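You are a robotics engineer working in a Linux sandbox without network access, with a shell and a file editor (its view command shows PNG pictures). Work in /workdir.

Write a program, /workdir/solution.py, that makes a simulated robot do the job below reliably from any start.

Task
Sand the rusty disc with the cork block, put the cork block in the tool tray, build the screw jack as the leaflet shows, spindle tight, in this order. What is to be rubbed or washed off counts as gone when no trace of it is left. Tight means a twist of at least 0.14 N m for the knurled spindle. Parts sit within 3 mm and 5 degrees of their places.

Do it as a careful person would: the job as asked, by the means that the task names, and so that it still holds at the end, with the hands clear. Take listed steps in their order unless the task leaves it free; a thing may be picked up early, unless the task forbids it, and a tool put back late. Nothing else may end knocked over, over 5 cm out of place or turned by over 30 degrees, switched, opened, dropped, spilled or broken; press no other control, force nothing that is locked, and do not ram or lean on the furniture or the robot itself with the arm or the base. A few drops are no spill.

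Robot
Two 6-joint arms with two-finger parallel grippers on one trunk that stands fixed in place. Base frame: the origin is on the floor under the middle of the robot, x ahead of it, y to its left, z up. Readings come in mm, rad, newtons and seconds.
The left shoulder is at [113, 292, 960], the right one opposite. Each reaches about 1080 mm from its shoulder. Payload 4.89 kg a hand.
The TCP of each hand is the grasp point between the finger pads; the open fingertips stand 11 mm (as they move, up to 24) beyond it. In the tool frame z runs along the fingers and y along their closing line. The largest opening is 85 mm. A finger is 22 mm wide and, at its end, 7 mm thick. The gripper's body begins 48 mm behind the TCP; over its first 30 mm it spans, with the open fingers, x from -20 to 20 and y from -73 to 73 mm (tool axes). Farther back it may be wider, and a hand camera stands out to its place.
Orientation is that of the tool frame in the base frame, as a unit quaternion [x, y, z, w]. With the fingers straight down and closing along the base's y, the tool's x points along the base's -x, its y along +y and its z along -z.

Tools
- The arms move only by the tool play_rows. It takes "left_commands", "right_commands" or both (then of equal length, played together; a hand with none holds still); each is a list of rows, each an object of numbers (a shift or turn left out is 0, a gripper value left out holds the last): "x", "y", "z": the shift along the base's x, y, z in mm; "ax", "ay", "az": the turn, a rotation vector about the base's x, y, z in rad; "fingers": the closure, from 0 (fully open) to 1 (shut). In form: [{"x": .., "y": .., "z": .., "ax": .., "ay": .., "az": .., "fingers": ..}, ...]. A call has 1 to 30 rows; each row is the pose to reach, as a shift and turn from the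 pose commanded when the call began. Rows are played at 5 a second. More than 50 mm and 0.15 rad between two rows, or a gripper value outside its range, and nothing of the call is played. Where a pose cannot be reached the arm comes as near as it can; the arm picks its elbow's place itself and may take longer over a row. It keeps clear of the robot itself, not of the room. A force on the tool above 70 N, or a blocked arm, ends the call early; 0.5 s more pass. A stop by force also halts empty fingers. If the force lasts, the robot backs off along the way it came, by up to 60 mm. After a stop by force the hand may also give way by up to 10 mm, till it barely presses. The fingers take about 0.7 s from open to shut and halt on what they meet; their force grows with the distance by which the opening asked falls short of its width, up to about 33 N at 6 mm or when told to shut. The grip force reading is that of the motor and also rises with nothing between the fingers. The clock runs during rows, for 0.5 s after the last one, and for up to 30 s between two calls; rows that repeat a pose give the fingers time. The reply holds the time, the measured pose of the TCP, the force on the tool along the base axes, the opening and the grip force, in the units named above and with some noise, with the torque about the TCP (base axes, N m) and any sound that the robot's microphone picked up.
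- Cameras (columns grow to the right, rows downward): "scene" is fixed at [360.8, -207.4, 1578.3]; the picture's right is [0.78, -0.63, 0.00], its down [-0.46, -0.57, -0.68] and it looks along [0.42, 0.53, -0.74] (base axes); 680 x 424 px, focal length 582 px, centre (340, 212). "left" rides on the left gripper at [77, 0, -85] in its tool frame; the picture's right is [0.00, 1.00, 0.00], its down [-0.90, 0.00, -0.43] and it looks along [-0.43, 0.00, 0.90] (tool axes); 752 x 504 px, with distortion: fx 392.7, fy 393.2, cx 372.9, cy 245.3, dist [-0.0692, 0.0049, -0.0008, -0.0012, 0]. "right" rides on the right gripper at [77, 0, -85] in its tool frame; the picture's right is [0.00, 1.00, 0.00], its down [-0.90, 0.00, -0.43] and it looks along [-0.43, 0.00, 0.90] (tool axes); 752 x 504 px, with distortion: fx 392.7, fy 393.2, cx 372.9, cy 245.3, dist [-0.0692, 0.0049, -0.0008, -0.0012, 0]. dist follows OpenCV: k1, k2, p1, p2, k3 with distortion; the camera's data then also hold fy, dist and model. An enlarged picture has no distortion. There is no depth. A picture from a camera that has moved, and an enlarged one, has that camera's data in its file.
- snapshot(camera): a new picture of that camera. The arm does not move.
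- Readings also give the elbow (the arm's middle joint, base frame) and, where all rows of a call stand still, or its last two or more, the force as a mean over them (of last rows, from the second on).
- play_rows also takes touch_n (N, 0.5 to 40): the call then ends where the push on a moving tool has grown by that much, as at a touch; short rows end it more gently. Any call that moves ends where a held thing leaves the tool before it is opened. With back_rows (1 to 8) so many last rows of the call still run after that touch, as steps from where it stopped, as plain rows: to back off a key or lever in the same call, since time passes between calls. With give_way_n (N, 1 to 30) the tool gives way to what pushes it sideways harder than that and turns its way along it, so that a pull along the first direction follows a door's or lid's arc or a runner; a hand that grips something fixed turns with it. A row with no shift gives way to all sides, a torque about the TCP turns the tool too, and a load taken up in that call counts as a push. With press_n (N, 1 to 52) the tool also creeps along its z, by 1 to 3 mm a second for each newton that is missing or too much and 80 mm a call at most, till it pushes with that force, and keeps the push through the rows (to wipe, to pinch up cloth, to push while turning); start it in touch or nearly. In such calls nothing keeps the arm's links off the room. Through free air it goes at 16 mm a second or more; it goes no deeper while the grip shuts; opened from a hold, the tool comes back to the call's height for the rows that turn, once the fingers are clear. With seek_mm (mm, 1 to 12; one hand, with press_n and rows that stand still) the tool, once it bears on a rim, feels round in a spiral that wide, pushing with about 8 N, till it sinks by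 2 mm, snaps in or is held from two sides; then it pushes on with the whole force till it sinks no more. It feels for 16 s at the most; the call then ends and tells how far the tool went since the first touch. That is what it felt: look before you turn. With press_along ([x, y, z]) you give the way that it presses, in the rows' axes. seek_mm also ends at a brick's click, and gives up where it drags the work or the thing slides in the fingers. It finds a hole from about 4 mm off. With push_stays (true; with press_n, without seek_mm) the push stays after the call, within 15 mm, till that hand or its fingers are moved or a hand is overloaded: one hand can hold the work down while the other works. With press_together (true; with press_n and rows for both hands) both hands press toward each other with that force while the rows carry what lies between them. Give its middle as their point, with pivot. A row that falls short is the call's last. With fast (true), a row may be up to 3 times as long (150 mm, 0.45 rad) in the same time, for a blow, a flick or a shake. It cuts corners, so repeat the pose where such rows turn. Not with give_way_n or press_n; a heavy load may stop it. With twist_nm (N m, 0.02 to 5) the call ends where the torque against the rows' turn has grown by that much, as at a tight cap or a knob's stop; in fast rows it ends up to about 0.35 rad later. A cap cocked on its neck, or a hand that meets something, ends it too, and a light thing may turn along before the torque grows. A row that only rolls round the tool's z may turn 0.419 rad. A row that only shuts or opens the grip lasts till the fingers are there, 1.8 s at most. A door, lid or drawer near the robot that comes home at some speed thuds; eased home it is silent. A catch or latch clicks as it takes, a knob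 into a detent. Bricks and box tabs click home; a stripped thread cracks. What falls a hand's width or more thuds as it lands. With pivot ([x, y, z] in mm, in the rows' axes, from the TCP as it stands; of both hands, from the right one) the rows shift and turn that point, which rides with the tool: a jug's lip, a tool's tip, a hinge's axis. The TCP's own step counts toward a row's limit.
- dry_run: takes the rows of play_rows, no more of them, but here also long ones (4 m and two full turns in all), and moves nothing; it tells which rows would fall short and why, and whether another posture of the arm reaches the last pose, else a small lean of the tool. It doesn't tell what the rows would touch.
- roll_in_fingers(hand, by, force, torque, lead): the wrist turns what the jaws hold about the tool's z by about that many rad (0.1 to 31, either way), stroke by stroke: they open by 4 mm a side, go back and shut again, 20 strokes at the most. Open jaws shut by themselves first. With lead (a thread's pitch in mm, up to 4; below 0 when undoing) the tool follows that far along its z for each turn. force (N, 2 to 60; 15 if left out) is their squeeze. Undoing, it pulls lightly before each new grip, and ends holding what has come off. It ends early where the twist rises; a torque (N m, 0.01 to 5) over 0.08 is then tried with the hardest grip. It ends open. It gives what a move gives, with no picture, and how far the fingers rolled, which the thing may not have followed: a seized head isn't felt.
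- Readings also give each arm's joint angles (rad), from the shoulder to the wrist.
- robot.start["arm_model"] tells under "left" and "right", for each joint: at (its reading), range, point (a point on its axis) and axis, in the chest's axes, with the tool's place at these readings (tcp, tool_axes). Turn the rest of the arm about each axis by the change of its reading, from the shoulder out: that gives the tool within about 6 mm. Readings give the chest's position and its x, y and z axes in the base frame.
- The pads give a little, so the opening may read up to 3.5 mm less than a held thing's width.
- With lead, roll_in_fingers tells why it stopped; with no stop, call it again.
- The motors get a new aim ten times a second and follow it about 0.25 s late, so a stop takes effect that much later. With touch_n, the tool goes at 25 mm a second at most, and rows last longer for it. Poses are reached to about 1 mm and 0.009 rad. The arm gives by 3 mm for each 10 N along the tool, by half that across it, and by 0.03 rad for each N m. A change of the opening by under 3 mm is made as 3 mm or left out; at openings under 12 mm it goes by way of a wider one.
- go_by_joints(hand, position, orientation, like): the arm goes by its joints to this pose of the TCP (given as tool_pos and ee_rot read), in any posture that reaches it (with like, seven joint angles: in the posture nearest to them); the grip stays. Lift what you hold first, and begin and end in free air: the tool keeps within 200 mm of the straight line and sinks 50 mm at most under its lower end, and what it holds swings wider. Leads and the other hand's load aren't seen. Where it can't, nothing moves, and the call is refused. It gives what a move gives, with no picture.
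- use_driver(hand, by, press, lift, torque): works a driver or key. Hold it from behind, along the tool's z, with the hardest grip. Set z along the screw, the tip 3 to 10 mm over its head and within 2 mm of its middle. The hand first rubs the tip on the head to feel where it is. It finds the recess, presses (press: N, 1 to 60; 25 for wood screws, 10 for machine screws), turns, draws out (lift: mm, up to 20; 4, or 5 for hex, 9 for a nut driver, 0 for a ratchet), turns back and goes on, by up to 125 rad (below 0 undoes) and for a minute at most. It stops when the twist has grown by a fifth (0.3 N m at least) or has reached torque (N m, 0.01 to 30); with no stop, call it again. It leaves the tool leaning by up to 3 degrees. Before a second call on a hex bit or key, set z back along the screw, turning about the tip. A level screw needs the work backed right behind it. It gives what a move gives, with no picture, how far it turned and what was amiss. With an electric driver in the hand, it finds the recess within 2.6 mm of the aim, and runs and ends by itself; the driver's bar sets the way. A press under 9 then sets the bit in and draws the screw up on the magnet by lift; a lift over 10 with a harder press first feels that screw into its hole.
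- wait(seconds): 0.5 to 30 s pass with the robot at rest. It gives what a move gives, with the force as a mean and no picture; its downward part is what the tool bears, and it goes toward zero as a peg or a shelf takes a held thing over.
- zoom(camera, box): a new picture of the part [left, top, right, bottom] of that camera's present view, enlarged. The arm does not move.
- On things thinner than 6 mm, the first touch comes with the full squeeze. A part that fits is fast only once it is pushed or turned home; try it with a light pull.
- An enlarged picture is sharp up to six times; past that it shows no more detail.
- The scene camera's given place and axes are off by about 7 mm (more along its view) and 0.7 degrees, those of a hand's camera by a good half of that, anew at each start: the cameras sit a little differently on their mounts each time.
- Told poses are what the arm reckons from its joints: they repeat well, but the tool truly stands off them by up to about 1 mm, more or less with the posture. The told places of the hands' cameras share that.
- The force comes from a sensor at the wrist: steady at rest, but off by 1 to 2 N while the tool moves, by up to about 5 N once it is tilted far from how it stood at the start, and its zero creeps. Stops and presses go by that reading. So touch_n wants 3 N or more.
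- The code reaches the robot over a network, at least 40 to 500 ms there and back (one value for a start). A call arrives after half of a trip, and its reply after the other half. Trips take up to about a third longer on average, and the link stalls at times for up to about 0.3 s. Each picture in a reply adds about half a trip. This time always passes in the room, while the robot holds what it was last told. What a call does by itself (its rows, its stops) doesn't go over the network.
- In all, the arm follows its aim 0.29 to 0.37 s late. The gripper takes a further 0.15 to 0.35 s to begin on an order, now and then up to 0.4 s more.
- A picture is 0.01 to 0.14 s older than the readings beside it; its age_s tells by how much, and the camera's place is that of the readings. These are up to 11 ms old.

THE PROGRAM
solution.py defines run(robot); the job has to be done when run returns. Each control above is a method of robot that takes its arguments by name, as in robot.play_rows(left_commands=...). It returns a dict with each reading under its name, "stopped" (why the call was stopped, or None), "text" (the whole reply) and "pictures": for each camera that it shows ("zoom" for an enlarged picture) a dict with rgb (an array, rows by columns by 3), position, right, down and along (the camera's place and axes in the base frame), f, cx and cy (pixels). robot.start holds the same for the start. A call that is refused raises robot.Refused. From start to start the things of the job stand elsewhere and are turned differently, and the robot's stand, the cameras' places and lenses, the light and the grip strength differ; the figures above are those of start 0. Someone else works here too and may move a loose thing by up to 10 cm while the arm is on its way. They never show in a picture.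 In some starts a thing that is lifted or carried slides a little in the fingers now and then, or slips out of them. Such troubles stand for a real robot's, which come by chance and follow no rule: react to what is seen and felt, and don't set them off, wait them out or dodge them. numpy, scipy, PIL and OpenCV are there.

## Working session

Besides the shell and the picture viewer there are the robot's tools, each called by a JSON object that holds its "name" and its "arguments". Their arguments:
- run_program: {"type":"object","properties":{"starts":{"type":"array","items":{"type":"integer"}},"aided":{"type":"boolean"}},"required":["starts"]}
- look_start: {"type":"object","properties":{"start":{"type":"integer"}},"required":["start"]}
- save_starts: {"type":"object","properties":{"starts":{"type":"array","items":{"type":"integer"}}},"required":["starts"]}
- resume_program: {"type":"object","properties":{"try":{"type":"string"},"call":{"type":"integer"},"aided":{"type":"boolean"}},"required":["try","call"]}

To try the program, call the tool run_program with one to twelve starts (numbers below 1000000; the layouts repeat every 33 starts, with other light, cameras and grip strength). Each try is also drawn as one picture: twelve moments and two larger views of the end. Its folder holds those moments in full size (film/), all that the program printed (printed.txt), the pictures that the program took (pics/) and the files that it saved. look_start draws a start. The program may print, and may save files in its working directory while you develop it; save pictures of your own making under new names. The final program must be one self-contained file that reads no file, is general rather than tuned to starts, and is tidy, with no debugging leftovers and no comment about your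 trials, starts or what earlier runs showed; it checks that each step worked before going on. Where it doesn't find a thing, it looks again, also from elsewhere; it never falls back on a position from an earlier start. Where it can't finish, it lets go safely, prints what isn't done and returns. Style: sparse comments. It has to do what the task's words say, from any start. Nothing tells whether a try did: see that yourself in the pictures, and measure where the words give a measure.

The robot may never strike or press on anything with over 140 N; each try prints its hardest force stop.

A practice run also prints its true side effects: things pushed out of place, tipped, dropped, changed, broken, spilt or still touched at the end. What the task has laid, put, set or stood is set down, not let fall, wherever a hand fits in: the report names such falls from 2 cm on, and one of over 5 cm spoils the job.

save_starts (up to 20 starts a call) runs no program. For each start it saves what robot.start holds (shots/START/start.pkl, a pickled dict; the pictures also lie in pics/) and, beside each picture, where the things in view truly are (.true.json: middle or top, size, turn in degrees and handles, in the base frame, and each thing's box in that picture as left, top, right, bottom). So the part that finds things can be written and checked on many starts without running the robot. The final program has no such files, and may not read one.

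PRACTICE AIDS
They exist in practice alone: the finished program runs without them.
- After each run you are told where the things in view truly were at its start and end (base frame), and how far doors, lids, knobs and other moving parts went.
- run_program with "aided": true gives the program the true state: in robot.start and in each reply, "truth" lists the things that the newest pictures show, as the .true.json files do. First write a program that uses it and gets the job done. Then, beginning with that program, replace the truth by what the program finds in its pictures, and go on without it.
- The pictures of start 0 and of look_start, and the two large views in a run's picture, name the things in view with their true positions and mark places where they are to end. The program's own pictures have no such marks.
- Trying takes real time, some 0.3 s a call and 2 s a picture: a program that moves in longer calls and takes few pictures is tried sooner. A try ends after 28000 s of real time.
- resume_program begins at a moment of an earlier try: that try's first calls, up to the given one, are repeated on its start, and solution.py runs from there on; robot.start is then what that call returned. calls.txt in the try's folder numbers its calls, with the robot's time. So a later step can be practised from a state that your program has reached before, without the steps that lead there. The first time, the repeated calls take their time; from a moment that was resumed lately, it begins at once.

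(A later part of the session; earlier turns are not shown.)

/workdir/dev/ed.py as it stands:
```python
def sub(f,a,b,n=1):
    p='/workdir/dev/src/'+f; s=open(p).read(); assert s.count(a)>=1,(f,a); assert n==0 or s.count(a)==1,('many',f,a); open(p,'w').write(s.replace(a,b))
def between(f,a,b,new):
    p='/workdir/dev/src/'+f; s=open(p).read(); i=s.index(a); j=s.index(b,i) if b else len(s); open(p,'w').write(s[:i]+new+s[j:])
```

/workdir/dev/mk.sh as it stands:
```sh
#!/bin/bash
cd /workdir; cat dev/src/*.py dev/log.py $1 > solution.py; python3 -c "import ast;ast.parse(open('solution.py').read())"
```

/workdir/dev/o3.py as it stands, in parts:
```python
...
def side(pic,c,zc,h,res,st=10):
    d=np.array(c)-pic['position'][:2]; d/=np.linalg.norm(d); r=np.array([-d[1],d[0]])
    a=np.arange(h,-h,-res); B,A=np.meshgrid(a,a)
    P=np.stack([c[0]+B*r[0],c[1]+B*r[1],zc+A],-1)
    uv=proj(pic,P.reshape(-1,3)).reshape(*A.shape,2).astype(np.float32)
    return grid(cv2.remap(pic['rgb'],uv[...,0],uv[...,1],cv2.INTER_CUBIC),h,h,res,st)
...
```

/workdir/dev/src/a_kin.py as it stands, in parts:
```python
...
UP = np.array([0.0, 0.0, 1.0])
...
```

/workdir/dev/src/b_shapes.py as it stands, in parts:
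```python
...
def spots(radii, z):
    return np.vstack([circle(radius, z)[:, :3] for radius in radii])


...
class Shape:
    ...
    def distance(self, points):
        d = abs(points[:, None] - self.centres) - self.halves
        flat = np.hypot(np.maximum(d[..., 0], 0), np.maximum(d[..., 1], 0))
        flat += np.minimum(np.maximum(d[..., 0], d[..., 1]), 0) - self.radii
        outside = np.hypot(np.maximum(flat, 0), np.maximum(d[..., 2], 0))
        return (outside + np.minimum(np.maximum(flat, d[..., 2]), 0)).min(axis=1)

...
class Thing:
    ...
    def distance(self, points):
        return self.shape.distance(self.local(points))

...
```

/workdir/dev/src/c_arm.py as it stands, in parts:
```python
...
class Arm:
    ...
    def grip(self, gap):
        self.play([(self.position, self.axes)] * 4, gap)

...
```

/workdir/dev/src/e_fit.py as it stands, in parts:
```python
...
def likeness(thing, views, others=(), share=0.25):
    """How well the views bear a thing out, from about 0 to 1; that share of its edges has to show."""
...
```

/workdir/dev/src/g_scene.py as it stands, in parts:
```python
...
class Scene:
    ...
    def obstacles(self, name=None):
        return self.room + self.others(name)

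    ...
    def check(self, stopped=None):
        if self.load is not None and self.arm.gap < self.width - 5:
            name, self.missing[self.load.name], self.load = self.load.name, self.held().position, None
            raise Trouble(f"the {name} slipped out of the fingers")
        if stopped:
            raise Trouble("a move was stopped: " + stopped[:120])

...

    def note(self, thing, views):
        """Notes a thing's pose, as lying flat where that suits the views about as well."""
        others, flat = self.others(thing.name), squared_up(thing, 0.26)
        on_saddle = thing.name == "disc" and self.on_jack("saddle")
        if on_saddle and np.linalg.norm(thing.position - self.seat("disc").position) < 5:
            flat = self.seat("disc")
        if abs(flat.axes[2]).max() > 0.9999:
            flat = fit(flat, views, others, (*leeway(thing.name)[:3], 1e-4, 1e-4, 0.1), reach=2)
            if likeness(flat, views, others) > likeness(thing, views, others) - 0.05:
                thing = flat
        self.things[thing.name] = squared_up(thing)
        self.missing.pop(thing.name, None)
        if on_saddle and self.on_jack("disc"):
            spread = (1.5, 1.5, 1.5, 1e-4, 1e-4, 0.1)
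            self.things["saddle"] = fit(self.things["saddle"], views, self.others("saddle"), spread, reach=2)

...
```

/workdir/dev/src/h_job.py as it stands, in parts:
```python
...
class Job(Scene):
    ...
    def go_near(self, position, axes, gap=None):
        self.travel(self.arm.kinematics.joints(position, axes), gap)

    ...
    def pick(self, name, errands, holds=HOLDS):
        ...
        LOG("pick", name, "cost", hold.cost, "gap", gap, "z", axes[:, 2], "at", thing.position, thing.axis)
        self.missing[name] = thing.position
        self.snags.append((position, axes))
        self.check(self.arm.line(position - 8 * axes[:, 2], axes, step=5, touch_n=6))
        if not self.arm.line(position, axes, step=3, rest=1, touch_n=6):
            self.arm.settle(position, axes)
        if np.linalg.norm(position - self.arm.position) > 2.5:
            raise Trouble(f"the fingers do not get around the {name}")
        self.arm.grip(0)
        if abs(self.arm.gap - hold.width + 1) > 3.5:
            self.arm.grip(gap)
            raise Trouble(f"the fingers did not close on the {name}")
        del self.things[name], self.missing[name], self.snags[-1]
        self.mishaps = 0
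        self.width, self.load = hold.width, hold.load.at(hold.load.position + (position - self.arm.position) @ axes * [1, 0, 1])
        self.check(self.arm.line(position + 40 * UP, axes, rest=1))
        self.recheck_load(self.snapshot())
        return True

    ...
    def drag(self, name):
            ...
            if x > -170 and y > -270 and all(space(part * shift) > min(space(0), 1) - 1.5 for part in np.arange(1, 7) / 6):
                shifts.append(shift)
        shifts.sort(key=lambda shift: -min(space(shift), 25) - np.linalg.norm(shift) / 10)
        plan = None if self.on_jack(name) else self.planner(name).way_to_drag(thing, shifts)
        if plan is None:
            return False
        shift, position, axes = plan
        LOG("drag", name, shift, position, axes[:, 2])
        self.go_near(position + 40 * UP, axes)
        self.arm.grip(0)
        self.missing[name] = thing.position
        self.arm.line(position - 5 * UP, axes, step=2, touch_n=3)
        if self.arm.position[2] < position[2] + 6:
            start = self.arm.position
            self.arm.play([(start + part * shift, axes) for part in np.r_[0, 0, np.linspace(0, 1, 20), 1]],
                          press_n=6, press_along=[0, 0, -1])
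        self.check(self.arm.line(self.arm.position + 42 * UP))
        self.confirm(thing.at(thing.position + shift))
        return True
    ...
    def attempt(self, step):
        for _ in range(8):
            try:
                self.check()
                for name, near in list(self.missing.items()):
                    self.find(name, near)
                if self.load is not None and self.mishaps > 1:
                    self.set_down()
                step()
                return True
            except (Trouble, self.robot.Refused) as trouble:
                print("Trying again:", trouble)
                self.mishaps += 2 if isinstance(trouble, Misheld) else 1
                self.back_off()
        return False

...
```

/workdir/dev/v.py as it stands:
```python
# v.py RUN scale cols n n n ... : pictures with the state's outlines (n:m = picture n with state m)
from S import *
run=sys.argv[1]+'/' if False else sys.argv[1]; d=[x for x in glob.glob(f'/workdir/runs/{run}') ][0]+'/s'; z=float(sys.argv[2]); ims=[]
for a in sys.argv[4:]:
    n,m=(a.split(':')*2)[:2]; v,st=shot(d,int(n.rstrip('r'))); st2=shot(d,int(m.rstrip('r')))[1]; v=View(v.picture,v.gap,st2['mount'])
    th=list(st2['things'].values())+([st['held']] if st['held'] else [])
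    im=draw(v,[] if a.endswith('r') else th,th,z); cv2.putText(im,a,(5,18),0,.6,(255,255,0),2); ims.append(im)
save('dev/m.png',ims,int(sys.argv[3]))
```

```bash
cd /workdir; cat dev/src/d_view.py; sed -n '1,100p' dev/src/e_fit.py
```

```text
# Colour classes as ranges of log(red / green) and log(green / blue).
COLOURS = {"red": ((0.5, 9), (-0.3, 0.4)), "yellow": ((0.0, 0.45), (0.56, 9)), "wood": ((0.12, 0.5), (0.13, 0.56)),
           "brick": ((0.38, 0.7), (0.03, 0.28)), "brown": ((0.12, 0.7), (0.1, 0.56)),
           "steel": ((-0.16, 0.2), (-0.16, 0.2)), "metal": ((-0.16, 0.5), (-0.16, 0.56))}


def sample(image, pixels):
    flat = np.resize(pixels.astype(np.float32), (pixels.size // 2048 + 1, 1024, 2))
    values = cv2.remap(image, flat, None, cv2.INTER_LINEAR).reshape(-1, *image.shape[2:])
    return values[:pixels.size // 2].reshape(*pixels.shape[:-1], *image.shape[2:])


def coloured(tones, colour):
    chroma, (low, high) = -np.diff(tones), np.transpose(COLOURS[colour])
    mask = ((low < chroma) & (chroma < high)).all(axis=-1)
    if colour == "yellow":  # brass that glares is overexposed and pale
        mask |= (tones[..., 1] > np.log(250)) & (chroma[..., 1] > 0.1)
    return mask.astype(np.float32)


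def vivid(tones):
    return tones + 3 * (tones - tones.mean(axis=-1, keepdims=True))


def in_sight(points, eye, things):
    seen, rays = np.ones(len(points), bool), unit(eye - points)
    steps = np.r_[np.arange(1.2, 10, 1.1), np.arange(11, 40, 2.5), np.arange(41, 150, 5)]
    for thing in things:
        near = seen & (np.linalg.norm(np.cross(thing.position - points, rays), axis=1) < thing.shape.extent)
        probes = points[near, None] + rays[near, None] * steps[:, None]
        seen[near] = thing.distance(probes.reshape(-1, 3)).reshape(-1, len(steps)).min(axis=1) > -0.45
    return seen


class View:
    """A picture with its camera. With a gap it is a hand camera's, and the fingers are masked."""

    def __init__(self, picture, gap=None, mount=np.zeros(6)):
        self.gap, self.rgb = gap, np.asarray(picture["rgb"], np.uint8)
        self.tone = np.log(cv2.GaussianBlur(self.rgb.astype(np.float32), (0, 0), 0.8) + 15)
        self.focal = np.array([picture["f"], picture.get("fy", picture["f"])])
        self.centre = np.array([picture["cx"], picture["cy"]])
        self.lens = np.array(picture.get("dist", np.zeros(5)), float)
        frame = np.transpose([picture[key] for key in ("right", "down", "along")])
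        self.told = np.array(picture["position"]), Rotation.from_matrix(frame).as_matrix()
        self.set_mount(mount)

    def mounted(self, mount):
        eye, frame = self.told
        return eye + frame @ mount[:3], frame @ turn(mount[3:] / 500)

    def set_mount(self, mount):
        self.eye, self.frame = self.mounted(mount)
        self.free = np.pad(np.ones(np.subtract(self.rgb.shape[:2], 8), np.float32), 4)
        if self.gap is not None:
            spheres = hand_spheres(round(self.gap))
            spheres = spheres[spheres[:, 2] > -56]
            points = ((spheres[:, :3] - CAMERA) @ CAMERA_AXES - mount[:3]) @ turn(mount[3:] / 500)
            for pixel, radius in zip(self.pixels(points), (spheres[:, 3] + 1.5) * self.focal[0] / points[:, 2]):
                cv2.circle(self.free, pixel.astype(int).tolist(), int(radius), 0, -1)

    def hide(self, thing):
        hull = cv2.convexHull(self.project(thing.place(thing.shape.edges[:, :3])).astype(np.int32))
        cv2.fillConvexPoly(self.free, hull, 0)
        cv2.polylines(self.free, [hull], True, 0, 30)

    def pixels(self, points):
        flat = np.clip(points[..., :2] / np.maximum(points[..., 2:], 1), -1.6, 1.6)
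        square = (flat ** 2).sum(axis=-1, keepdims=True)
        k1, k2, p1, p2, k3 = self.lens
        scale = 1 + square * (k1 + square * (k2 + square * k3)) + 2 * flat @ [[p2], [p1]]
        return (flat * scale + square * [p2, p1]) * self.focal + self.centre

    def project(self, points):
        return self.pixels((points - self.eye) @ self.frame)

    def bearings(self, pixels):
        flat = cv2.undistortPoints(((pixels - self.centre) / self.focal)[:, None], np.eye(3), self.lens)[:, 0]
        return unit(np.column_stack([flat, np.ones(len(flat))]))

    def sees(self, points, things=()):
        seen = sample(self.free, self.project(points)) > 0.9
        seen[seen] = in_sight(points[seen], self.eye, things)
        return seen

    def support(self, points, tangents, rough=False):
        """How well the picture's edges run along these short lines, from -1 to 1."""
        pixels = self.project(points)
        x, y = np.moveaxis(self.project(points + 0.3 * tangents) - pixels, -1, 0)
        grain = sample(self.rough_grain if rough else self.grain, pixels)
        return (grain[..., 0] * (x * x - y * y) + grain[..., 1] * 2 * x * y) / (x * x + y * y + 1e-9)

    def edge_offsets(self, pixels, normals, reach):
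        """The signed distances to the likeliest edge along each normal, and their weights."""
        offsets = np.arange(-round(reach) - 1, round(reach) + 1.1, 0.5)
        profile = vivid(np.exp(0.6 * sample(self.tone, pixels[:, None] + offsets[:, None] * normals[:, None])))
        slope = np.linalg.norm(profile[:, 2:] - profile[:, :-2], axis=2)
        before, middle, after = slope[:, :-2], slope[:, 1:-1], slope[:, 2:]
        merit = ((middle >= before) & (middle > after)) * middle / (middle + 1.0) / (1 + (offsets[2:-2] / reach) ** 2 * 2)
        best = np.arange(len(pixels)), merit.argmax(axis=1)
        fine = 0.25 * (before - after)[best] / np.minimum((before + after - 2 * middle)[best], -1e-6)
        weights = (merit[best] > 0) * middle[best] ** 2 / (middle[best] ** 2 + 0.5 ** 2)
        return offsets[2:-2][best[1]] + np.clip(fine, -0.25, 0.25), weights

    @cached_property
    def grain(self):
        """The direction of the edges as a doubled angle, scaled by how clear they are."""
        dx, dy = (cv2.Sobel(vivid(self.tone), cv2.CV_32F, *order, scale=1 / 8) for order in ((1, 0), (0, 1)))
        xx, yy, xy = (cv2.GaussianBlur(p.mean(axis=2), (0, 0), 1.0) for p in (dx * dx, dy * dy, dx * dy))
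        return np.dstack([yy - xx, -2 * xy]) * (self.free / (xx + yy + 0.02 ** 2))[..., None]

    @cached_property
    def rough_grain(self):
        return cv2.GaussianBlur(self.grain, (0, 0), 1.6)

    def warmth(self, blur):
        return cv2.GaussianBlur(self.tone[..., 0] - self.tone[..., 2], (0, 0), blur)

    def salience(self, colour, size):
        """Where a colour shows; grey metal shows as a patch under this size that is warmer than the table."""
        mask = coloured(self.tone, colour)
        if colour not in ("steel", "metal"):
            return mask
        excess = cv2.morphologyEx(self.warmth(1.0), cv2.MORPH_TOPHAT, np.ones((size, size), np.uint8))
        return mask * np.clip((excess - 0.03) / 0.15, 0, 1)

    @cached_property
    def features(self):
        grey = cv2.cvtColor(self.rgb, cv2.COLOR_RGB2GRAY)
        mask = cv2.erode(self.free, np.ones((15, 15))).astype(np.uint8)
        points, descriptors = cv2.SIFT_create(1500, contrastThreshold=0.015).detectAndCompute(grey, mask)
        return self.bearings(np.array([p.pt for p in points]) - 0.25), descriptors


def calibrate(views):
    """The hand camera's true seat on its mount, from features that several views share."""
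    matches = []
    for (i, one), (j, other) in combinations(enumerate(views), 2):
        for best, second in cv2.BFMatcher().knnMatch(one.features[1], other.features[1], k=2):
            if best.distance < 0.75 * second.distance:
                matches.append((i, j, *one.features[0][best.queryIdx], *other.features[0][best.trainIdx]))
    matches = np.array(matches)

    def misses(mount, rows):
        eyes, frames = map(np.array, zip(*[view.mounted(mount) for view in views]))
        i, j = rows[:, :2].astype(int).T
        a, b = np.einsum("nij,nj->ni", frames[i], rows[:, 2:5]), np.einsum("nij,nj->ni", frames[j], rows[:, 5:])
        between, normal = eyes[j] - eyes[i], np.cross(a, b)
        sine = np.linalg.norm(normal, axis=1) + 1e-9
        depths = np.array([(np.cross(between, ray) * normal).sum(axis=1) for ray in (a, b)]) / sine ** 2
        error = (between * normal).sum(axis=1) / sine / (np.hypot(*depths) + 1e-9) * views[0].focal[0]
        return error, (depths.min(axis=0) > 100) & (depths.max(axis=0) < 1500) & (sine > 0.08)

    mount = np.zeros(6)
    for limit in (25, 8, 3, 1.5):
        error, sound = misses(mount, matches)
        good = matches[sound & (abs(error) < limit)]
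        mount = least_squares(lambda m: np.r_[misses(m, good)[0], m / 10], mount, loss="cauchy", f_scale=limit / 4).x
    return mount


def visible_outline(view, thing, others):
    lines = thing.shape.outline(thing.local(view.eye))
    points, tangents = thing.place(lines[:, :3]), lines[:, 3:] @ thing.axes.T
    seen = view.sees(points, [thing, *others])
    return points[seen], tangents[seen]


def fit(thing, views, others=(), spread=(5, 5, 2, 0.1, 0.1, 0.3), frame=np.eye(3), reach=4.0):
    """Moves a thing's outline onto the edges in the views.

    Spread tells how far off it may be, as shifts and turns along the axes of frame.
    """
    guess, change, stiffness = thing, np.zeros(6), np.diag(np.array(spread, float) ** -2)
    for share in (1, 1, 1, 0.7, 0.5, 0.35, 0.25, 0.2, 0.15):
        normal_matrix, pull = stiffness.copy(), -stiffness @ change
        for view in views:
            points, tangents = visible_outline(view, thing, others)
            if len(points) < 6:
                continue
            pixels = view.project(points)
            normals = unit(view.project(points + 0.1 * tangents) - pixels + 1e-9) @ [[0, 1], [-1, 0]]
            window = max(2.0, share * reach * view.focal[0] / np.linalg.norm(thing.position - view.eye))
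            offsets, weights = view.edge_offsets(pixels, normals, window)
            weights *= 0.4 / (1 + (offsets / (0.35 * window)) ** 2)
            shifts = ((view.project(points[:, None] + 0.1 * frame.T) - pixels[:, None]) * normals[:, None]).sum(2) * 10
            slopes = np.hstack([shifts, np.cross((points - thing.position) @ frame, shifts)])
            normal_matrix += slopes.T @ (slopes * weights[:, None])
            pull += slopes.T @ (weights * offsets)
        change += np.linalg.solve(normal_matrix, pull)
        thing = guess.at(guess.position + frame @ change[:3], turn(frame @ change[3:]) @ guess.axes)
    return thing


def likeness(thing, views, others=(), share=0.25):
    """How well the views bear a thing out, from about 0 to 1; that share of its edges has to show."""
    edges, colours = [], []
    for view in views:
        edges += list(view.support(*visible_outline(view, thing, others)))
        for colour, points in [(thing.shape.colour, thing.shape.skin), *thing.shape.faces]:
            cover = others if points is thing.shape.skin else [thing, *others]
            points = thing.place(points)
            colours += list(coloured(sample(view.tone, view.project(points[view.sees(points, cover)])), colour))
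    return np.sum(edges) / max(len(edges), share * len(thing.shape.edges)) * (np.mean(colours) if colours else 1.0)


def seen_mean(views, images, points, least):
    """For each row of points, the mean of the views' images where these show them."""
    total = weight = 0
    for view, image in zip(views, images):
        pixels = view.project(points)
        free = sample(view.free, pixels)
        total, weight = total + (sample(image, pixels) * free).mean(axis=1), weight + free.mean(axis=1)
    return total / np.maximum(weight, least)


def scan(name, views, stances, others=(), shortlist=800, **options):
    """The likeness and fitted pose of the best match; stances are pairs of (positions, list of axes)."""
    shape, groups = SHAPES[name], []
    stances = [(positions, turns) for positions, turns in stances if len(positions)]
    height = stances[0][0][:, 2].mean() if stances else 0.0
    maps = [view.salience(shape.colour, int(52 * view.focal[0] / max(view.eye[2] - height, 100))) for view in views]

    def contrast(positions, inside, outside):
        return (seen_mean(views, maps, positions[:, None] + inside, (len(views) + 1) / 2)
                - 0.8 * seen_mean(views, maps, positions[:, None] + outside, 0.05))

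    core, rim = spots([10, max(shape.extent / 4, 12)], 0)[::5], spots([shape.extent + 4], 0)[::4]
    for positions, turns in stances:
        positions = positions[np.argsort(-contrast(positions, core, rim))[:shortlist]]
        for axes in turns:
            scores = contrast(positions, shape.skin[::len(shape.skin) // 30 + 1] @ axes.T, shape.halo(axes))
            for _ in range(3):
                near = np.linalg.norm(positions - positions[scores.argmax()], axis=1) < 0.6 * shape.extent
                best = np.argsort(-np.where(near, scores, -9))[:30]
                groups.append((scores[best], positions[best], axes))
                scores[near] = -9
    poses = []
    for scores, positions, axes in sorted(groups, key=lambda group: -group[0][0])[:70]:
        total = count = 0
        for view in views:
            lines = shape.outline((view.eye - positions[0]) @ axes)
            points = positions[:, None] + lines[:, :3] @ axes.T
            total += view.support(points, lines[:, 3:] @ axes.T, rough=True).sum(axis=1)
            count += sample(view.free, view.project(points)).sum(axis=1)
        poses += zip(scores + 1.5 * total / np.maximum(count, 20), positions, [axes] * len(scores))
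    results, tried = [(0.0, None)], []
    for _, position, axes in sorted(poses, key=lambda pose: -pose[0]):
        if all(np.linalg.norm(position - p) > 8 or np.linalg.norm(turn_between(axes, a)) > 0.3 for p, a in tried):
            tried.append((position, axes))
            thing = fit(Thing(name, position, axes), views, others, **options)
            results.append((likeness(thing, views, others), thing))
            if len(tried) == 5:
                break
    score, thing = max(results, key=first)
    if thing and shape.twin is not None:
        twin = fit(thing.at(axes=thing.axes @ shape.twin), views, others, **options)
        score, thing = max((score, thing), (likeness(twin, views, others), twin), key=first)
    return score, thing
```

```bash
cd /workdir/dev; python3 - <<'E'
from ed import *
sub('h_job.py','''        self.go_near(position + 40 * UP, axes)
        self.arm.grip(0)
        self.missing[name] = thing.position''','''        self.arm.grip(0)
        self.go_near(position + 40 * UP, axes)
        self.missing[name] = thing.position''')
sub('g_scene.py','''            if likeness(flat, views, others) > likeness(thing, views, others) - 0.05:''','''            benefit = 0.05 if thing.name != "disc" or self.borne(flat) else 0.0
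            if likeness(flat, views, others) > likeness(thing, views, others) - benefit:''')
sub('g_scene.py','''    def note(self, thing, views):''','''    def borne(self, disc):
        """Whether something lies under a flat disc on every side."""
        below = disc.position + spots([17], -6.5)
        return (np.min([other.distance(below) for other in self.obstacles("disc")], axis=0) < 0).all()

    def note(self, thing, views):''')
sub('h_job.py','''        for _ in range(8):
            try:
                self.check()''','''        for _ in range(12):
            try:
                self.check()''')
E
./mk.sh; cat sum.sh
```

```text
#!/bin/bash
for d in /workdir/runs/$1*; do echo "== $(basename $d) $(tail -1 $d/log.txt)"; grep -E "PRINT Try|PRINT Not|Traceback|seek|find .* \[|face.*-1\.\]" $d/log.txt | grep -v "^\[2[4-9]\] find" | cut -c1-130 | head -${2:-14}; grep -E "pick" $d/log.txt | awk '{printf "%s:%s ", $3,$5} END {print ""}'; done
```

{"name": "run_program", "arguments": {"starts": [220,221,222,223,224,225,226,227,228,229,230,231]}}

```text
start 220: the program ran to its end; ended at 498 s after 195 calls; force stops 0; side effects: none; picture: runs/031_start220/film.png
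truly, at the start (base frame, mm): cork block middle [679.0, 273.0, 756.0], turned 33.0 degrees; rusty disc middle [805.0, 275.0, 763.0], turned 0.0 degrees; tool tray top [703.0, 152.0, 744.0], turned -82.0 degrees; thrust ring middle [754.0, 587.0, 773.0], turned -75.0 degrees; jack saddle middle [665.0, 653.0, 754.0], turned -30.0 degrees; knurled spindle middle [666.0, 415.0, 760.0], turned -128.0 degrees; vice screw bar middle [430.0, 685.0, 846.0], turned to 0.0 degrees (shut 0.0, open 200.0); vice jaw middle [430.0, 760.0, 870.0], slid to 0.0 (shut 0.0, open 80.0); tool tray middle [703.0, 152.0, 747.0], turned -82.0 degrees; top tool cabinet drawer middle [769.0, -300.0, 872.0], slid to 0.0 (shut 0.0, open 375.0)
truly, at the end (base frame, mm): cork block middle [702.0, 152.0, 760.0], turned 8.0 degrees; rusty disc middle [820.0, 409.0, 871.0], turned 10.0 degrees; tool tray top [703.0, 152.0, 744.0], turned -82.0 degrees; thrust ring middle [820.0, 410.0, 838.0], turned -105.0 degrees; jack saddle middle [820.0, 410.0, 857.0], turned -76.0 degrees; knurled spindle middle [820.0, 410.0, 826.0], turned -118.0 degrees; jack leaflet middle [974.0, 373.0, 873.0], turned -96.0 degrees; tool tray middle [703.0, 152.0, 747.0], turned -82.0 degrees; vice screw bar middle [430.0, 685.0, 846.0], turned to 0.0 degrees (shut 0.0, open 200.0)
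truly, parts that move: vice screw bar turns from 0 (shut) to 200 (open) degrees: 0 at the start, 0 to 0 on the way, 0 at the end; vice jaw slides from 0 (shut) to 80 (open) mm: 0 at the start, 0 to 0 on the way, 0 at the end; top tool cabinet drawer slides from 0 (shut) to 375 (open) mm: 0 at the start, 0 to 0 on the way, 0 at the end; second tool cabinet drawer slides from 0 (shut) to 375 (open) mm: 0 at the start, 0 to 0 on the way, 0 at the end
The job is done.

start 221: the program ran to its end; ended at 562 s after 212 calls; force stops 0; side effects: none; picture: runs/031_start221/film.png
truly, at the start (base frame, mm): cork block middle [683.0, 287.0, 756.0], turned -101.0 degrees; rusty disc middle [805.0, 225.0, 763.0], turned 0.0 degrees; tool tray top [743.0, 118.0, 744.0], turned -107.0 degrees; thrust ring middle [752.0, 530.0, 773.0], turned -76.0 degrees; jack saddle middle [682.0, 607.0, 754.0], turned 42.0 degrees; knurled spindle middle [749.0, 374.0, 762.0], turned -150.0 degrees; vice screw bar middle [430.0, 635.0, 846.0], turned to 0.0 degrees (shut 0.0, open 200.0); vice jaw middle [430.0, 710.0, 870.0], slid to 0.0 (shut 0.0, open 80.0); tool tray middle [743.0, 118.0, 747.0], turned -107.0 degrees
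truly, at the end (base frame, mm): cork block middle [743.0, 118.0, 760.0], turned 163.0 degrees; rusty disc middle [821.0, 359.0, 871.0], turned 22.0 degrees; tool tray top [743.0, 118.0, 744.0], turned -107.0 degrees; thrust ring middle [820.0, 360.0, 838.0], turned -82.0 degrees; jack saddle middle [820.0, 360.0, 857.0], turned -3.0 degrees; knurled spindle middle [820.0, 360.0, 826.0], turned -100.0 degrees; jack leaflet middle [975.0, 399.0, 873.0], turned -91.0 degrees; tool tray middle [743.0, 118.0, 747.0], turned -107.0 degrees
truly, parts that move: vice screw bar turns from 0 (shut) to 200 (open) degrees: 0 at the start, 0 to 0 on the way, 0 at the end; vice jaw slides from 0 (shut) to 80 (open) mm: 0 at the start, 0 to 0 on the way, 0 at the end
Trying again: the ring slipped out of the fingers
The job is done.

start 222: the program ran to its end; ended at 549 s after 207 calls; force stops 0; side effects: none; picture: runs/031_start222/film.png
truly, at the start (base frame, mm): cork block middle [761.0, 130.0, 756.0], turned -46.0 degrees; rusty disc middle [855.0, 125.0, 763.0], turned 0.0 degrees; tool tray top [825.0, 9.0, 744.0], turned -96.0 degrees; thrust ring middle [807.0, 428.0, 773.0], turned -111.0 degrees; jack saddle middle [779.0, 304.0, 754.0], turned 35.0 degrees; knurled spindle middle [791.0, 513.0, 760.0], turned 144.0 degrees; vice screw bar middle [480.0, 535.0, 846.0], turned to 0.0 degrees (shut 0.0, open 200.0); vice jaw middle [480.0, 610.0, 870.0], slid to 0.0 (shut 0.0, open 80.0); tool tray middle [825.0, 9.0, 747.0], turned -96.0 degrees
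truly, at the end (base frame, mm): cork block middle [824.0, 7.0, 760.0], turned 174.0 degrees; rusty disc middle [870.0, 261.0, 871.0], turned 0.0 degrees; tool tray top [825.0, 9.0, 744.0], turned -96.0 degrees; thrust ring middle [870.0, 260.0, 838.0], turned -141.0 degrees; jack saddle middle [870.0, 260.0, 857.0], turned 20.0 degrees; knurled spindle middle [870.0, 260.0, 826.0], turned 92.0 degrees; jack leaflet middle [1024.0, 226.0, 873.0], turned -92.0 degrees; tool tray middle [825.0, 9.0, 747.0], turned -96.0 degrees; vice screw bar middle [480.0, 535.0, 846.0], turned to 0.0 degrees (shut 0.0, open 200.0)
truly, parts that move: vice screw bar turns from 0 (shut) to 200 (open) degrees: 0 at the start, 0 to 0 on the way, 0 at the end; vice jaw slides from 0 (shut) to 80 (open) mm: 0 at the start, 0 to 0 on the way, 0 at the end; top tool cabinet drawer slides from 0 (shut) to 375 (open) mm: 0 at the start, 0 to 0 on the way, 0 at the end; second tool cabinet drawer slides from 0 (shut) to 375 (open) mm: 0 at the start, 0 to 0 on the way, 0 at the end
The job is done.

start 223: the program ran to its end; ended at 651 s after 239 calls; force stops 0; side effects: none; picture: runs/031_start223/film.png
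truly, at the start (base frame, mm): cork block middle [756.0, 173.0, 756.0], turned 137.0 degrees; rusty disc middle [855.0, 125.0, 763.0], turned 0.0 degrees; tool tray top [783.0, 9.0, 744.0], turned -103.0 degrees; thrust ring middle [775.0, 430.0, 773.0], turned -90.0 degrees; jack saddle middle [750.0, 313.0, 754.0], turned -23.0 degrees; knurled spindle middle [807.0, 500.0, 760.0], turned -130.0 degrees; vice jaw middle [480.0, 610.0, 870.0], slid to 0.0 (shut 0.0, open 80.0); vice screw bar middle [480.0, 535.0, 846.0], turned to 0.0 degrees (shut 0.0, open 200.0); tool tray middle [783.0, 9.0, 747.0], turned -103.0 degrees
truly, at the end (base frame, mm): cork block middle [787.0, 9.0, 760.0], turned -12.0 degrees; rusty disc middle [870.0, 260.0, 871.0], turned 14.0 degrees; tool tray top [784.0, 9.0, 744.0], turned -103.0 degrees; thrust ring middle [870.0, 260.0, 838.0], turned -56.0 degrees; jack saddle middle [870.0, 260.0, 857.0], turned -52.0 degrees; knurled spindle middle [870.0, 260.0, 826.0], turned -148.0 degrees; jack leaflet middle [1024.0, 289.0, 873.0], turned -85.0 degrees; tool tray middle [784.0, 9.0, 747.0], turned -103.0 degrees; vice screw bar middle [480.0, 535.0, 846.0], turned to 0.0 degrees (shut 0.0, open 200.0)
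truly, parts that move: vice jaw slides from 0 (shut) to 80 (open) mm: 0 at the start, 0 to 0 on the way, 0 at the end; vice screw bar turns from 0 (shut) to 200 (open) degrees: 0 at the start, 0 to 0 on the way, 0 at the end; top tool cabinet drawer slides from 0 (shut) to 375 (open) mm: 0 at the start, 0 to 0 on the way, 0 at the end; second tool cabinet drawer slides from 0 (shut) to 375 (open) mm: 0 at the start, 0 to 0 on the way, 0 at the end
Trying again: the ring slipped out of the fingers
Trying again: the fingers did not close on the ring
The job is done.

start 224: the program ran to its end; ended at 975 s after 470 calls; force stops 0; side effects: none; picture: runs/031_start224/film.png
truly, at the start (base frame, mm): cork block middle [683.0, 236.0, 756.0], turned 95.0 degrees; rusty disc middle [805.0, 125.0, 763.0], turned 0.0 degrees; tool tray top [727.0, 24.0, 744.0], turned -99.0 degrees; thrust ring middle [751.0, 428.0, 773.0], turned -87.0 degrees; jack saddle middle [698.0, 339.0, 754.0], turned -4.0 degrees; knurled spindle middle [734.0, 494.0, 760.0], turned 39.0 degrees; vice screw bar middle [430.0, 535.0, 846.0], turned to 0.0 degrees (shut 0.0, open 200.0); vice jaw middle [430.0, 610.0, 870.0], slid to 0.0 (shut 0.0, open 80.0); tool tray middle [727.0, 24.0, 747.0], turned -99.0 degrees
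truly, at the end (base frame, mm): cork block middle [683.0, 236.0, 756.0], turned 95.0 degrees; rusty disc middle [805.0, 125.0, 763.0], turned 0.0 degrees; tool tray top [727.0, 24.0, 744.0], turned -99.0 degrees; thrust ring middle [751.0, 428.0, 773.0], turned -87.0 degrees; jack saddle middle [698.0, 339.0, 754.0], turned -4.0 degrees; knurled spindle middle [734.0, 494.0, 760.0], turned 39.0 degrees; jack leaflet middle [984.0, 287.0, 873.0], turned -93.0 degrees; tool tray middle [727.0, 24.0, 747.0], turned -99.0 degrees
truly, parts that move: vice screw bar turns from 0 (shut) to 200 (open) degrees: 0 at the start, 0 to 0 on the way, 0 at the end; vice jaw slides from 0 (shut) to 80 (open) mm: 0 at the start, 0 to 0 on the way, 0 at the end
Trying again: the rack is not to be seen
Trying again: the rack is not to be seen
Trying again: the rack is not to be seen
Trying again: the rack is not to be seen
Trying again: the rack is not to be seen
Trying again: the rack is not to be seen
Trying again: the rack is not to be seen
Trying again: the rack is not to be seen
Trying again: the rack is not to be seen
Trying again: the rack is not to be seen
Trying again: the rack is not to be seen
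Trying again: the rack is not to be seen
Not done: find the things; sand the disc; put the block in the tray; screw the spindle in tight; put the ring on the spindle; put the saddle on the spindle; lay the disc in the saddle; check the result

start 225: the program ran to its end; ended at 628 s after 204 calls; force stops 0; side effects: none; picture: runs/031_start225/film.png
truly, at the start (base frame, mm): cork block middle [704.0, 282.0, 756.0], turned 129.0 degrees; rusty disc middle [805.0, 225.0, 763.0], turned 0.0 degrees; tool tray top [713.0, 115.0, 744.0], turned -99.0 degrees; thrust ring middle [750.0, 536.0, 773.0], turned -82.0 degrees; jack saddle middle [695.0, 608.0, 754.0], turned 77.0 degrees; knurled spindle middle [633.0, 454.0, 760.0], turned -60.0 degrees; vice screw bar middle [430.0, 635.0, 846.0], turned to 0.0 degrees (shut 0.0, open 200.0); tool tray middle [713.0, 115.0, 747.0], turned -99.0 degrees; vice jaw middle [430.0, 710.0, 870.0], slid to 0.0 (shut 0.0, open 80.0); top tool cabinet drawer middle [769.0, -350.0, 872.0], slid to 0.0 (shut 0.0, open 375.0)
truly, at the end (base frame, mm): cork block middle [711.0, 116.0, 760.0], turned -9.0 degrees; rusty disc middle [820.0, 360.0, 871.0], turned -2.0 degrees; tool tray top [713.0, 115.0, 744.0], turned -99.0 degrees; thrust ring middle [820.0, 360.0, 838.0], turned -97.0 degrees; jack saddle middle [820.0, 360.0, 857.0], turned 77.0 degrees; knurled spindle middle [820.0, 360.0, 826.0], turned -137.0 degrees; jack leaflet middle [974.0, 311.0, 873.0], turned -92.0 degrees; tool tray middle [713.0, 115.0, 747.0], turned -99.0 degrees
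truly, parts that move: vice screw bar turns from 0 (shut) to 200 (open) degrees: 0 at the start, 0 to 0 on the way, 0 at the end; vice jaw slides from 0 (shut) to 80 (open) mm: 0 at the start, 0 to 0 on the way, 0 at the end; top tool cabinet drawer slides from 0 (shut) to 375 (open) mm: 0 at the start, 0 to 0 on the way, 0 at the end; bottom left small parts cabinet drawer slides from 0 (shut) to 125 (open) mm: 0 at the start, 0 to 0 on the way, 0 at the end
The job is done.

start 226: the program ran to its end; ended at 651 s after 231 calls; force stops 0; side effects: none; picture: runs/031_start226/film.png
truly, at the start (base frame, mm): cork block middle [684.0, 178.0, 756.0], turned -174.0 degrees; rusty disc middle [805.0, 175.0, 763.0], turned 0.0 degrees; tool tray top [760.0, 54.0, 744.0], turned -86.0 degrees; thrust ring middle [769.0, 478.0, 773.0], turned -95.0 degrees; jack saddle middle [715.0, 604.0, 754.0], turned 67.0 degrees; knurled spindle middle [697.0, 350.0, 760.0], turned -96.0 degrees; vice screw bar middle [430.0, 585.0, 846.0], turned to 0.0 degrees (shut 0.0, open 200.0); tool tray middle [760.0, 54.0, 747.0], turned -86.0 degrees; vice jaw middle [430.0, 660.0, 870.0], slid to 0.0 (shut 0.0, open 80.0)
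truly, at the end (base frame, mm): cork block middle [759.0, 54.0, 760.0], turned -176.0 degrees; rusty disc middle [820.0, 311.0, 871.0], turned -28.0 degrees; tool tray top [760.0, 54.0, 744.0], turned -86.0 degrees; thrust ring middle [820.0, 310.0, 838.0], turned -107.0 degrees; jack saddle middle [820.0, 310.0, 857.0], turned 52.0 degrees; knurled spindle middle [820.0, 310.0, 826.0], turned -145.0 degrees; jack leaflet middle [975.0, 264.0, 873.0], turned -94.0 degrees; tool tray middle [760.0, 54.0, 747.0], turned -86.0 degrees
truly, parts that move: vice screw bar turns from 0 (shut) to 200 (open) degrees: 0 at the start, 0 to 0 on the way, 0 at the end; vice jaw slides from 0 (shut) to 80 (open) mm: 0 at the start, 0 to 0 on the way, 0 at the end; bottom left small parts cabinet drawer slides from 0 (shut) to 125 (open) mm: 0 at the start, 0 to 0 on the way, 0 at the end; middle left small parts cabinet drawer slides from 0 (shut) to 125 (open) mm: 0 at the start, 0 to 0 on the way, 0 at the end; top tool cabinet drawer slides from 0 (shut) to 375 (open) mm: 0 at the start, 0 to 0 on the way, 0 at the end; second tool cabinet drawer slides from 0 (shut) to 375 (open) mm: 0 at the start, 0 to 0 on the way, 0 at the end
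Trying again: the fingers did not close on the saddle
Trying again: the disc slipped out of the fingers
The job is done.

start 227: the program ran to its end; ended at 605 s after 236 calls; force stops 0; side effects: none; picture: runs/031_start227/film.png
truly, at the start (base frame, mm): cork block middle [668.0, 393.0, 756.0], turned 170.0 degrees; rusty disc middle [805.0, 175.0, 763.0], turned 0.0 degrees; tool tray top [790.0, 72.0, 744.0], turned -83.0 degrees; thrust ring middle [751.0, 472.0, 773.0], turned -103.0 degrees; jack saddle middle [751.0, 277.0, 754.0], turned 68.0 degrees; knurled spindle middle [673.0, 173.0, 760.0], turned -117.0 degrees; vice screw bar middle [430.0, 585.0, 846.0], turned to 0.0 degrees (shut 0.0, open 200.0); vice jaw middle [430.0, 660.0, 870.0], slid to 0.0 (shut 0.0, open 80.0); tool tray middle [790.0, 72.0, 747.0], turned -83.0 degrees
truly, at the end (base frame, mm): cork block middle [790.0, 72.0, 760.0], turned 7.0 degrees; rusty disc middle [821.0, 310.0, 871.0], turned 1.0 degrees; tool tray top [790.0, 72.0, 744.0], turned -83.0 degrees; thrust ring middle [820.0, 310.0, 838.0], turned -104.0 degrees; jack saddle middle [820.0, 310.0, 857.0], turned 109.0 degrees; knurled spindle middle [820.0, 310.0, 826.0], turned 117.0 degrees; jack leaflet middle [987.0, 287.0, 873.0], turned -87.0 degrees; tool tray middle [790.0, 72.0, 747.0], turned -83.0 degrees
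truly, parts that move: vice screw bar turns from 0 (shut) to 200 (open) degrees: 0 at the start, 0 to 0 on the way, 0 at the end; vice jaw slides from 0 (shut) to 80 (open) mm: 0 at the start, 0 to 0 on the way, 0 at the end
Trying again: the saddle slipped out of the fingers
The job is done.

start 228: the program ran to its end; ended at 645 s after 256 calls; force stops 0; side effects: none; picture: runs/031_start228/film.png
truly, at the start (base frame, mm): cork block middle [736.0, 303.0, 756.0], turned -97.0 degrees; rusty disc middle [805.0, 175.0, 763.0], turned 0.0 degrees; tool tray top [807.0, 80.0, 744.0], turned -93.0 degrees; thrust ring middle [753.0, 467.0, 773.0], turned -91.0 degrees; jack saddle middle [656.0, 297.0, 754.0], turned -83.0 degrees; knurled spindle middle [745.0, 570.0, 760.0], turned 49.0 degrees; vice screw bar middle [430.0, 585.0, 846.0], turned to 0.0 degrees (shut 0.0, open 200.0); vice jaw middle [430.0, 660.0, 870.0], slid to 0.0 (shut 0.0, open 80.0); tool tray middle [807.0, 80.0, 747.0], turned -93.0 degrees; top tool cabinet drawer middle [769.0, -400.0, 872.0], slid to 0.0 (shut 0.0, open 375.0)
truly, at the end (base frame, mm): cork block middle [808.0, 80.0, 760.0], turned 177.0 degrees; rusty disc middle [819.0, 310.0, 871.0], turned 15.0 degrees; tool tray top [807.0, 80.0, 744.0], turned -93.0 degrees; thrust ring middle [820.0, 310.0, 838.0], turned -106.0 degrees; jack saddle middle [820.0, 310.0, 857.0], turned -53.0 degrees; knurled spindle middle [820.0, 310.0, 826.0], turned 168.0 degrees; jack leaflet middle [991.0, 278.0, 873.0], turned -88.0 degrees; tool tray middle [807.0, 80.0, 747.0], turned -93.0 degrees
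truly, parts that move: vice screw bar turns from 0 (shut) to 200 (open) degrees: 0 at the start, 0 to 0 on the way, 0 at the end; vice jaw slides from 0 (shut) to 80 (open) mm: 0 at the start, 0 to 0 on the way, 0 at the end; top tool cabinet drawer slides from 0 (shut) to 375 (open) mm: 0 at the start, 0 to 0 on the way, 0 at the end; bottom left small parts cabinet drawer slides from 0 (shut) to 125 (open) mm: 0 at the start, 0 to 0 on the way, 0 at the end; middle left small parts cabinet drawer slides from 0 (shut) to 125 (open) mm: 0 at the start, 0 to 0 on the way, 0 at the end
Trying again: the fingers did not close on the spindle
Trying again: the spindle slipped out of the fingers
The job is done.

start 229: the program ran to its end; ended at 618 s after 220 calls; force stops 0; side effects: none; picture: runs/031_start229/film.png
truly, at the start (base frame, mm): cork block middle [688.0, 237.0, 756.0], turned 59.0 degrees; rusty disc middle [805.0, 175.0, 763.0], turned 0.0 degrees; tool tray top [779.0, 76.0, 744.0], turned -101.0 degrees; thrust ring middle [752.0, 485.0, 773.0], turned -103.0 degrees; jack saddle middle [834.0, 412.0, 754.0], turned -42.0 degrees; knurled spindle middle [764.0, 240.0, 762.0], turned -121.0 degrees; vice screw bar middle [430.0, 585.0, 846.0], turned to 0.0 degrees (shut 0.0, open 200.0); vice jaw middle [430.0, 660.0, 870.0], slid to 0.0 (shut 0.0, open 80.0); tool tray middle [779.0, 76.0, 747.0], turned -101.0 degrees; top tool cabinet drawer middle [769.0, -400.0, 872.0], slid to 0.0 (shut 0.0, open 375.0)
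truly, at the end (base frame, mm): cork block middle [779.0, 75.0, 760.0], turned -10.0 degrees; rusty disc middle [821.0, 310.0, 871.0], turned 15.0 degrees; tool tray top [779.0, 76.0, 744.0], turned -101.0 degrees; thrust ring middle [820.0, 310.0, 838.0], turned -133.0 degrees; jack saddle middle [820.0, 310.0, 857.0], turned -58.0 degrees; knurled spindle middle [820.0, 310.0, 826.0], turned -74.0 degrees; jack leaflet middle [987.0, 357.0, 873.0], turned -90.0 degrees; tool tray middle [779.0, 76.0, 747.0], turned -101.0 degrees
truly, parts that move: vice screw bar turns from 0 (shut) to 200 (open) degrees: 0 at the start, 0 to 0 on the way, 0 at the end; vice jaw slides from 0 (shut) to 80 (open) mm: 0 at the start, 0 to 0 on the way, 0 at the end; top tool cabinet drawer slides from 0 (shut) to 375 (open) mm: 0 at the start, 0 to 0 on the way, 0 at the end; middle left small parts cabinet drawer slides from 0 (shut) to 125 (open) mm: 0 at the start, 0 to 0 on the way, 0 at the end; bottom left small parts cabinet drawer slides from 0 (shut) to 125 (open) mm: 0 at the start, 0 to 0 on the way, 0 at the end
The job is done.

start 230: the program ran to its end; ended at 511 s after 194 calls; force stops 0; side effects: none; picture: runs/031_start230/film.png
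truly, at the start (base frame, mm): cork block middle [729.0, 164.0, 756.0], turned -90.0 degrees; rusty disc middle [855.0, 125.0, 763.0], turned 0.0 degrees; tool tray top [833.0, 30.0, 744.0], turned -96.0 degrees; thrust ring middle [805.0, 420.0, 773.0], turned -84.0 degrees; jack saddle middle [724.0, 311.0, 754.0], turned 81.0 degrees; knurled spindle middle [884.0, 331.0, 760.0], turned 85.0 degrees; vice screw bar middle [480.0, 535.0, 846.0], turned to 0.0 degrees (shut 0.0, open 200.0); vice jaw middle [480.0, 610.0, 870.0], slid to 0.0 (shut 0.0, open 80.0)
truly, at the end (base frame, mm): cork block middle [833.0, 32.0, 760.0], turned 175.0 degrees; rusty disc middle [870.0, 259.0, 871.0], turned 15.0 degrees; tool tray top [833.0, 30.0, 744.0], turned -96.0 degrees; thrust ring middle [870.0, 260.0, 838.0], turned -113.0 degrees; jack saddle middle [870.0, 260.0, 857.0], turned 111.0 degrees; knurled spindle middle [870.0, 260.0, 826.0], turned -150.0 degrees; jack leaflet middle [1039.0, 260.0, 873.0], turned -90.0 degrees; tool tray middle [833.0, 30.0, 747.0], turned -96.0 degrees
truly, parts that move: vice screw bar turns from 0 (shut) to 200 (open) degrees: 0 at the start, 0 to 0 on the way, 0 at the end; vice jaw slides from 0 (shut) to 80 (open) mm: 0 at the start, 0 to 0 on the way, 0 at the end
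The job is done.

start 231: the program ran to its end; ended at 598 s after 218 calls; force stops 0; side effects: none; picture: runs/031_start231/film.png
truly, at the start (base frame, mm): cork block middle [764.0, 193.0, 756.0], turned -81.0 degrees; rusty disc middle [855.0, 125.0, 763.0], turned 0.0 degrees; tool tray top [859.0, 23.0, 744.0], turned -93.0 degrees; thrust ring middle [866.0, 426.0, 773.0], turned -113.0 degrees; jack saddle middle [744.0, 324.0, 754.0], turned -24.0 degrees; knurled spindle middle [847.0, 185.0, 760.0], turned -154.0 degrees; vice screw bar middle [480.0, 535.0, 846.0], turned to 0.0 degrees (shut 0.0, open 200.0); vice jaw middle [480.0, 610.0, 870.0], slid to 0.0 (shut 0.0, open 80.0)
truly, at the end (base frame, mm): cork block middle [860.0, 23.0, 760.0], turned 177.0 degrees; rusty disc middle [870.0, 260.0, 871.0], turned 0.0 degrees; tool tray top [859.0, 23.0, 744.0], turned -93.0 degrees; thrust ring middle [870.0, 260.0, 838.0], turned -114.0 degrees; jack saddle middle [870.0, 260.0, 857.0], turned 6.0 degrees; knurled spindle middle [870.0, 260.0, 826.0], turned 155.0 degrees; jack leaflet middle [1040.0, 200.0, 873.0], turned -91.0 degrees; tool tray middle [859.0, 23.0, 747.0], turned -93.0 degrees; vice screw bar middle [480.0, 535.0, 846.0], turned to 0.0 degrees (shut 0.0, open 200.0)
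truly, parts that move: vice screw bar turns from 0 (shut) to 200 (open) degrees: 0 at the start, 0 to 0 on the way, 0 at the end; vice jaw slides from 0 (shut) to 80 (open) mm: 0 at the start, 0 to 0 on the way, 0 at the end
The job is done.
```

```bash
cd /workdir; head -24 runs/031_start224/log.txt | cut -c1-150; ls runs/031_start224/s | grep png | head -30 | tr '\n' ' '; dev/sum.sh 031 10 | grep -v "find rack\|PRINT Trying again: the rack" | cut -c1-120
```

```text
[26] body 0.83 [820.12 259.93 740.02] [-0.64  2.3   5.63 -0.81  2.8   3.15]
[26] holder 0.84 [805.12 124.94 739.46] [-0.64  2.3   5.63 -0.81  2.8   3.15]
[26] leaflet 0.69085646 [71. 32.  0.]
[26] find rack 0.05 [692.33 282.54 740.01] [ 0. -0.  1.]
[26] find rack 0.00 None None
[29] find rack 0.43 [687.8  278.25 740.03] [-0.  0.  1.]
[33] examine rack 0.07 [687.34 276.72 740.1 ] [-0.45 -1.53  0.07] [-0.  0.  1.]
[33] find rack 0.00 None None
[35] find rack 0.11 [680.52 224.48 739.99] [ 0. -0.  1.]
[35] find rack 0.00 None None
[37] find rack 0.14 [845.65 137.75 740.03] [-0.  0.  1.]
[37] find rack 0.00 None None
[39] find rack 0.00 None None
[39] find rack 0.00 None None
[41] find rack 0.31 [816.32 419.38 740.02] [ 0. -0.  1.]
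[45] examine rack 0.01 [799.58 430.08 739.79] [-16.74  10.7   -0.24] [ 0. -0.  1.]
[45] find rack 0.00 None None
[47] find rack 0.26 [683.59 272.   740.02] [-0.  0.  1.]
[47] find rack 0.00 None None
[49] find rack 0.19 [631.45 212.29 740.02] [0. 0. 1.]
[49] find rack 0.00 None None
[51] find rack 0.15 [634.7  241.68 740.03] [-0. -0.  1.]
[51] find rack 0.00 None None
[53] find rack 0.29 [635.67 241.25 740.04] [-0.  0.  1.]
003.png 005.png 007.png 009.png 011.png 013.png 015.png 018.png 020.png 022.png 024.png 026.png 029.png 031.png 033.png 035.png 037.png 039.png 041.png 043.png 045.png 047.png 049.png 051.png 053.png 055.png 057.png 059.png 062.png 065.png == 031_start220 [195] cpu 54.31
[128] seek [-0.04  0.46 -0.06] [-0.2 -1.   0. ]
block:0.00 spindle:0.04 ring:0.00 saddle:0.00 disc:0.00 
== 031_start221 [212] cpu 57.14
[121] PRINT Trying again: the ring slipped out of the fingers
[125] find ring 0.97 [796.68 452.27 745.23] [-0.01  0.04  1.  ]
block:0.00 spindle:0.04 ring:0.00 ring:0.00 saddle:0.00 disc:0.00 
== 031_start222 [207] cpu 58.32
[83] find spindle 0.46 [717.89 576.7  758.72] [-1.    0.    0.07]
[105] seek [-0.33 -1.47 -0.31] [-1.2 -1.7 -0.8]
block:0.00 spindle:0.04 ring:0.00 saddle:0.00 disc:0.00 
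== 031_start223 [239] cpu 60.78
[100] seek [0.   0.36 0.74] [ 1.2 -1.6 -4.1]
[130] PRINT Trying again: the ring slipped out of the fingers
[134] find ring 0.97 [840.35 345.04 744.81] [-0.04  0.13  0.99]
[147] PRINT Trying again: the fingers did not close on the ring
[150] find ring 0.97 [888.11 349.83 745.88] [0.02 0.07 1.  ]
[195] seek [-0.65 -0.59 -1.3 ] [ 1.7  0.1 -0.1]
block:0.00 spindle:0.30 ring:0.00 ring:0.00 ring:0.00 saddle:0.00 disc:0.00 
== 031_start224 [470] cpu 179.30

== 031_start225 [204] cpu 58.03
[80] find spindle 0.54 [671.7  378.31 755.27] [-1.   -0.    0.02]
[102] seek [0.91 0.55 0.54] [-0.2 -1.  -2.3]
block:0.00 spindle:0.66 ring:0.00 saddle:0.00 disc:0.00 
== 031_start226 [231] cpu 58.55
[146] PRINT Trying again: the fingers did not close on the saddle
[149] find saddle 0.97 [676.35 683.25 754.95] [0.04 0.06 1.  ]
[187] PRINT Trying again: the disc slipped out of the fingers
[190] find disc 0.95 [794.32 229.95 746.44] [ 0.02 -0.09  1.  ]
block:0.00 spindle:0.30 ring:0.00 saddle:0.00 saddle:0.00 disc:0.00 disc:1.52 
== 031_start227 [236] cpu 68.55
[80] find spindle 0.40 [797.62 174.3  781.27] [-0.87 -0.    0.49]
[84] find spindle 0.64 [813.11 291.09 838.39] [-0.62  0.07  0.78]
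[94] find spindle 0.55 [646.73 110.04 757.44] [-1.   -0.   -0.01]
[116] seek [-0.24  0.18  1.35] [-0.5 -1.5 -2.1]
[153] seek [-0.96 -0.37 -0.79] [ 1.2 -0.1  0.3]
[169] PRINT Trying again: the saddle slipped out of the fingers
[172] find saddle 0.94 [748.8  275.14 753.66] [ 0.02 -0.03  1.  ]
block:0.00 spindle:0.04 ring:0.00 saddle:0.00 saddle:0.00 disc:0.00 
== 031_start228 [256] cpu 70.83
[84] PRINT Trying again: the fingers did not close on the spindle
[87] find spindle 0.53 [675.38 529.37 757.44] [-0.99 -0.    0.13]
[123] PRINT Trying again: the spindle slipped out of the fingers
[127] find spindle 0.55 [687.1  576.22 757.56] [-1.   -0.   -0.01]
[150] seek [1.04 0.59 6.23] [-0.1  1.5 -0.9]
[187] seek [-0.63  0.24  0.25] [-0.6  1.   0.1]
[212] seek [-0.73  0.14 -0.25] [ 0.7  0.3 -2.1]
block:1.60 spindle:0 spindle:1 spindle:0.04 spindle:0.66 ring:0.00 saddle:0.00 disc:0.00 
== 031_start229 [220] cpu 65.79
[118] seek [-0.22  0.56  0.55] [ 2.3  1.7 -2.2]
block:0.00 spindle:1 spindle:0.04 ring:0.00 saddle:0.00 disc:0.00 
== 031_start230 [194] cpu 54.77
block:0.00 spindle:0.30 ring:0.00 saddle:0.00 disc:0.00 
== 031_start231 [218] cpu 66.43
spindle:0 block:0.00 spindle:0.04 ring:0.00 saddle:0.00 disc:0.00 
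```

```bash
cd /workdir; python3 dev/v.py 031_start224 0.66 3 11r 13r 15r 41r 43r 47r; ls -la dev/m.png
```

```text
-rw-r--r-- 1 agent agent 1395852 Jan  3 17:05 dev/m.png
```

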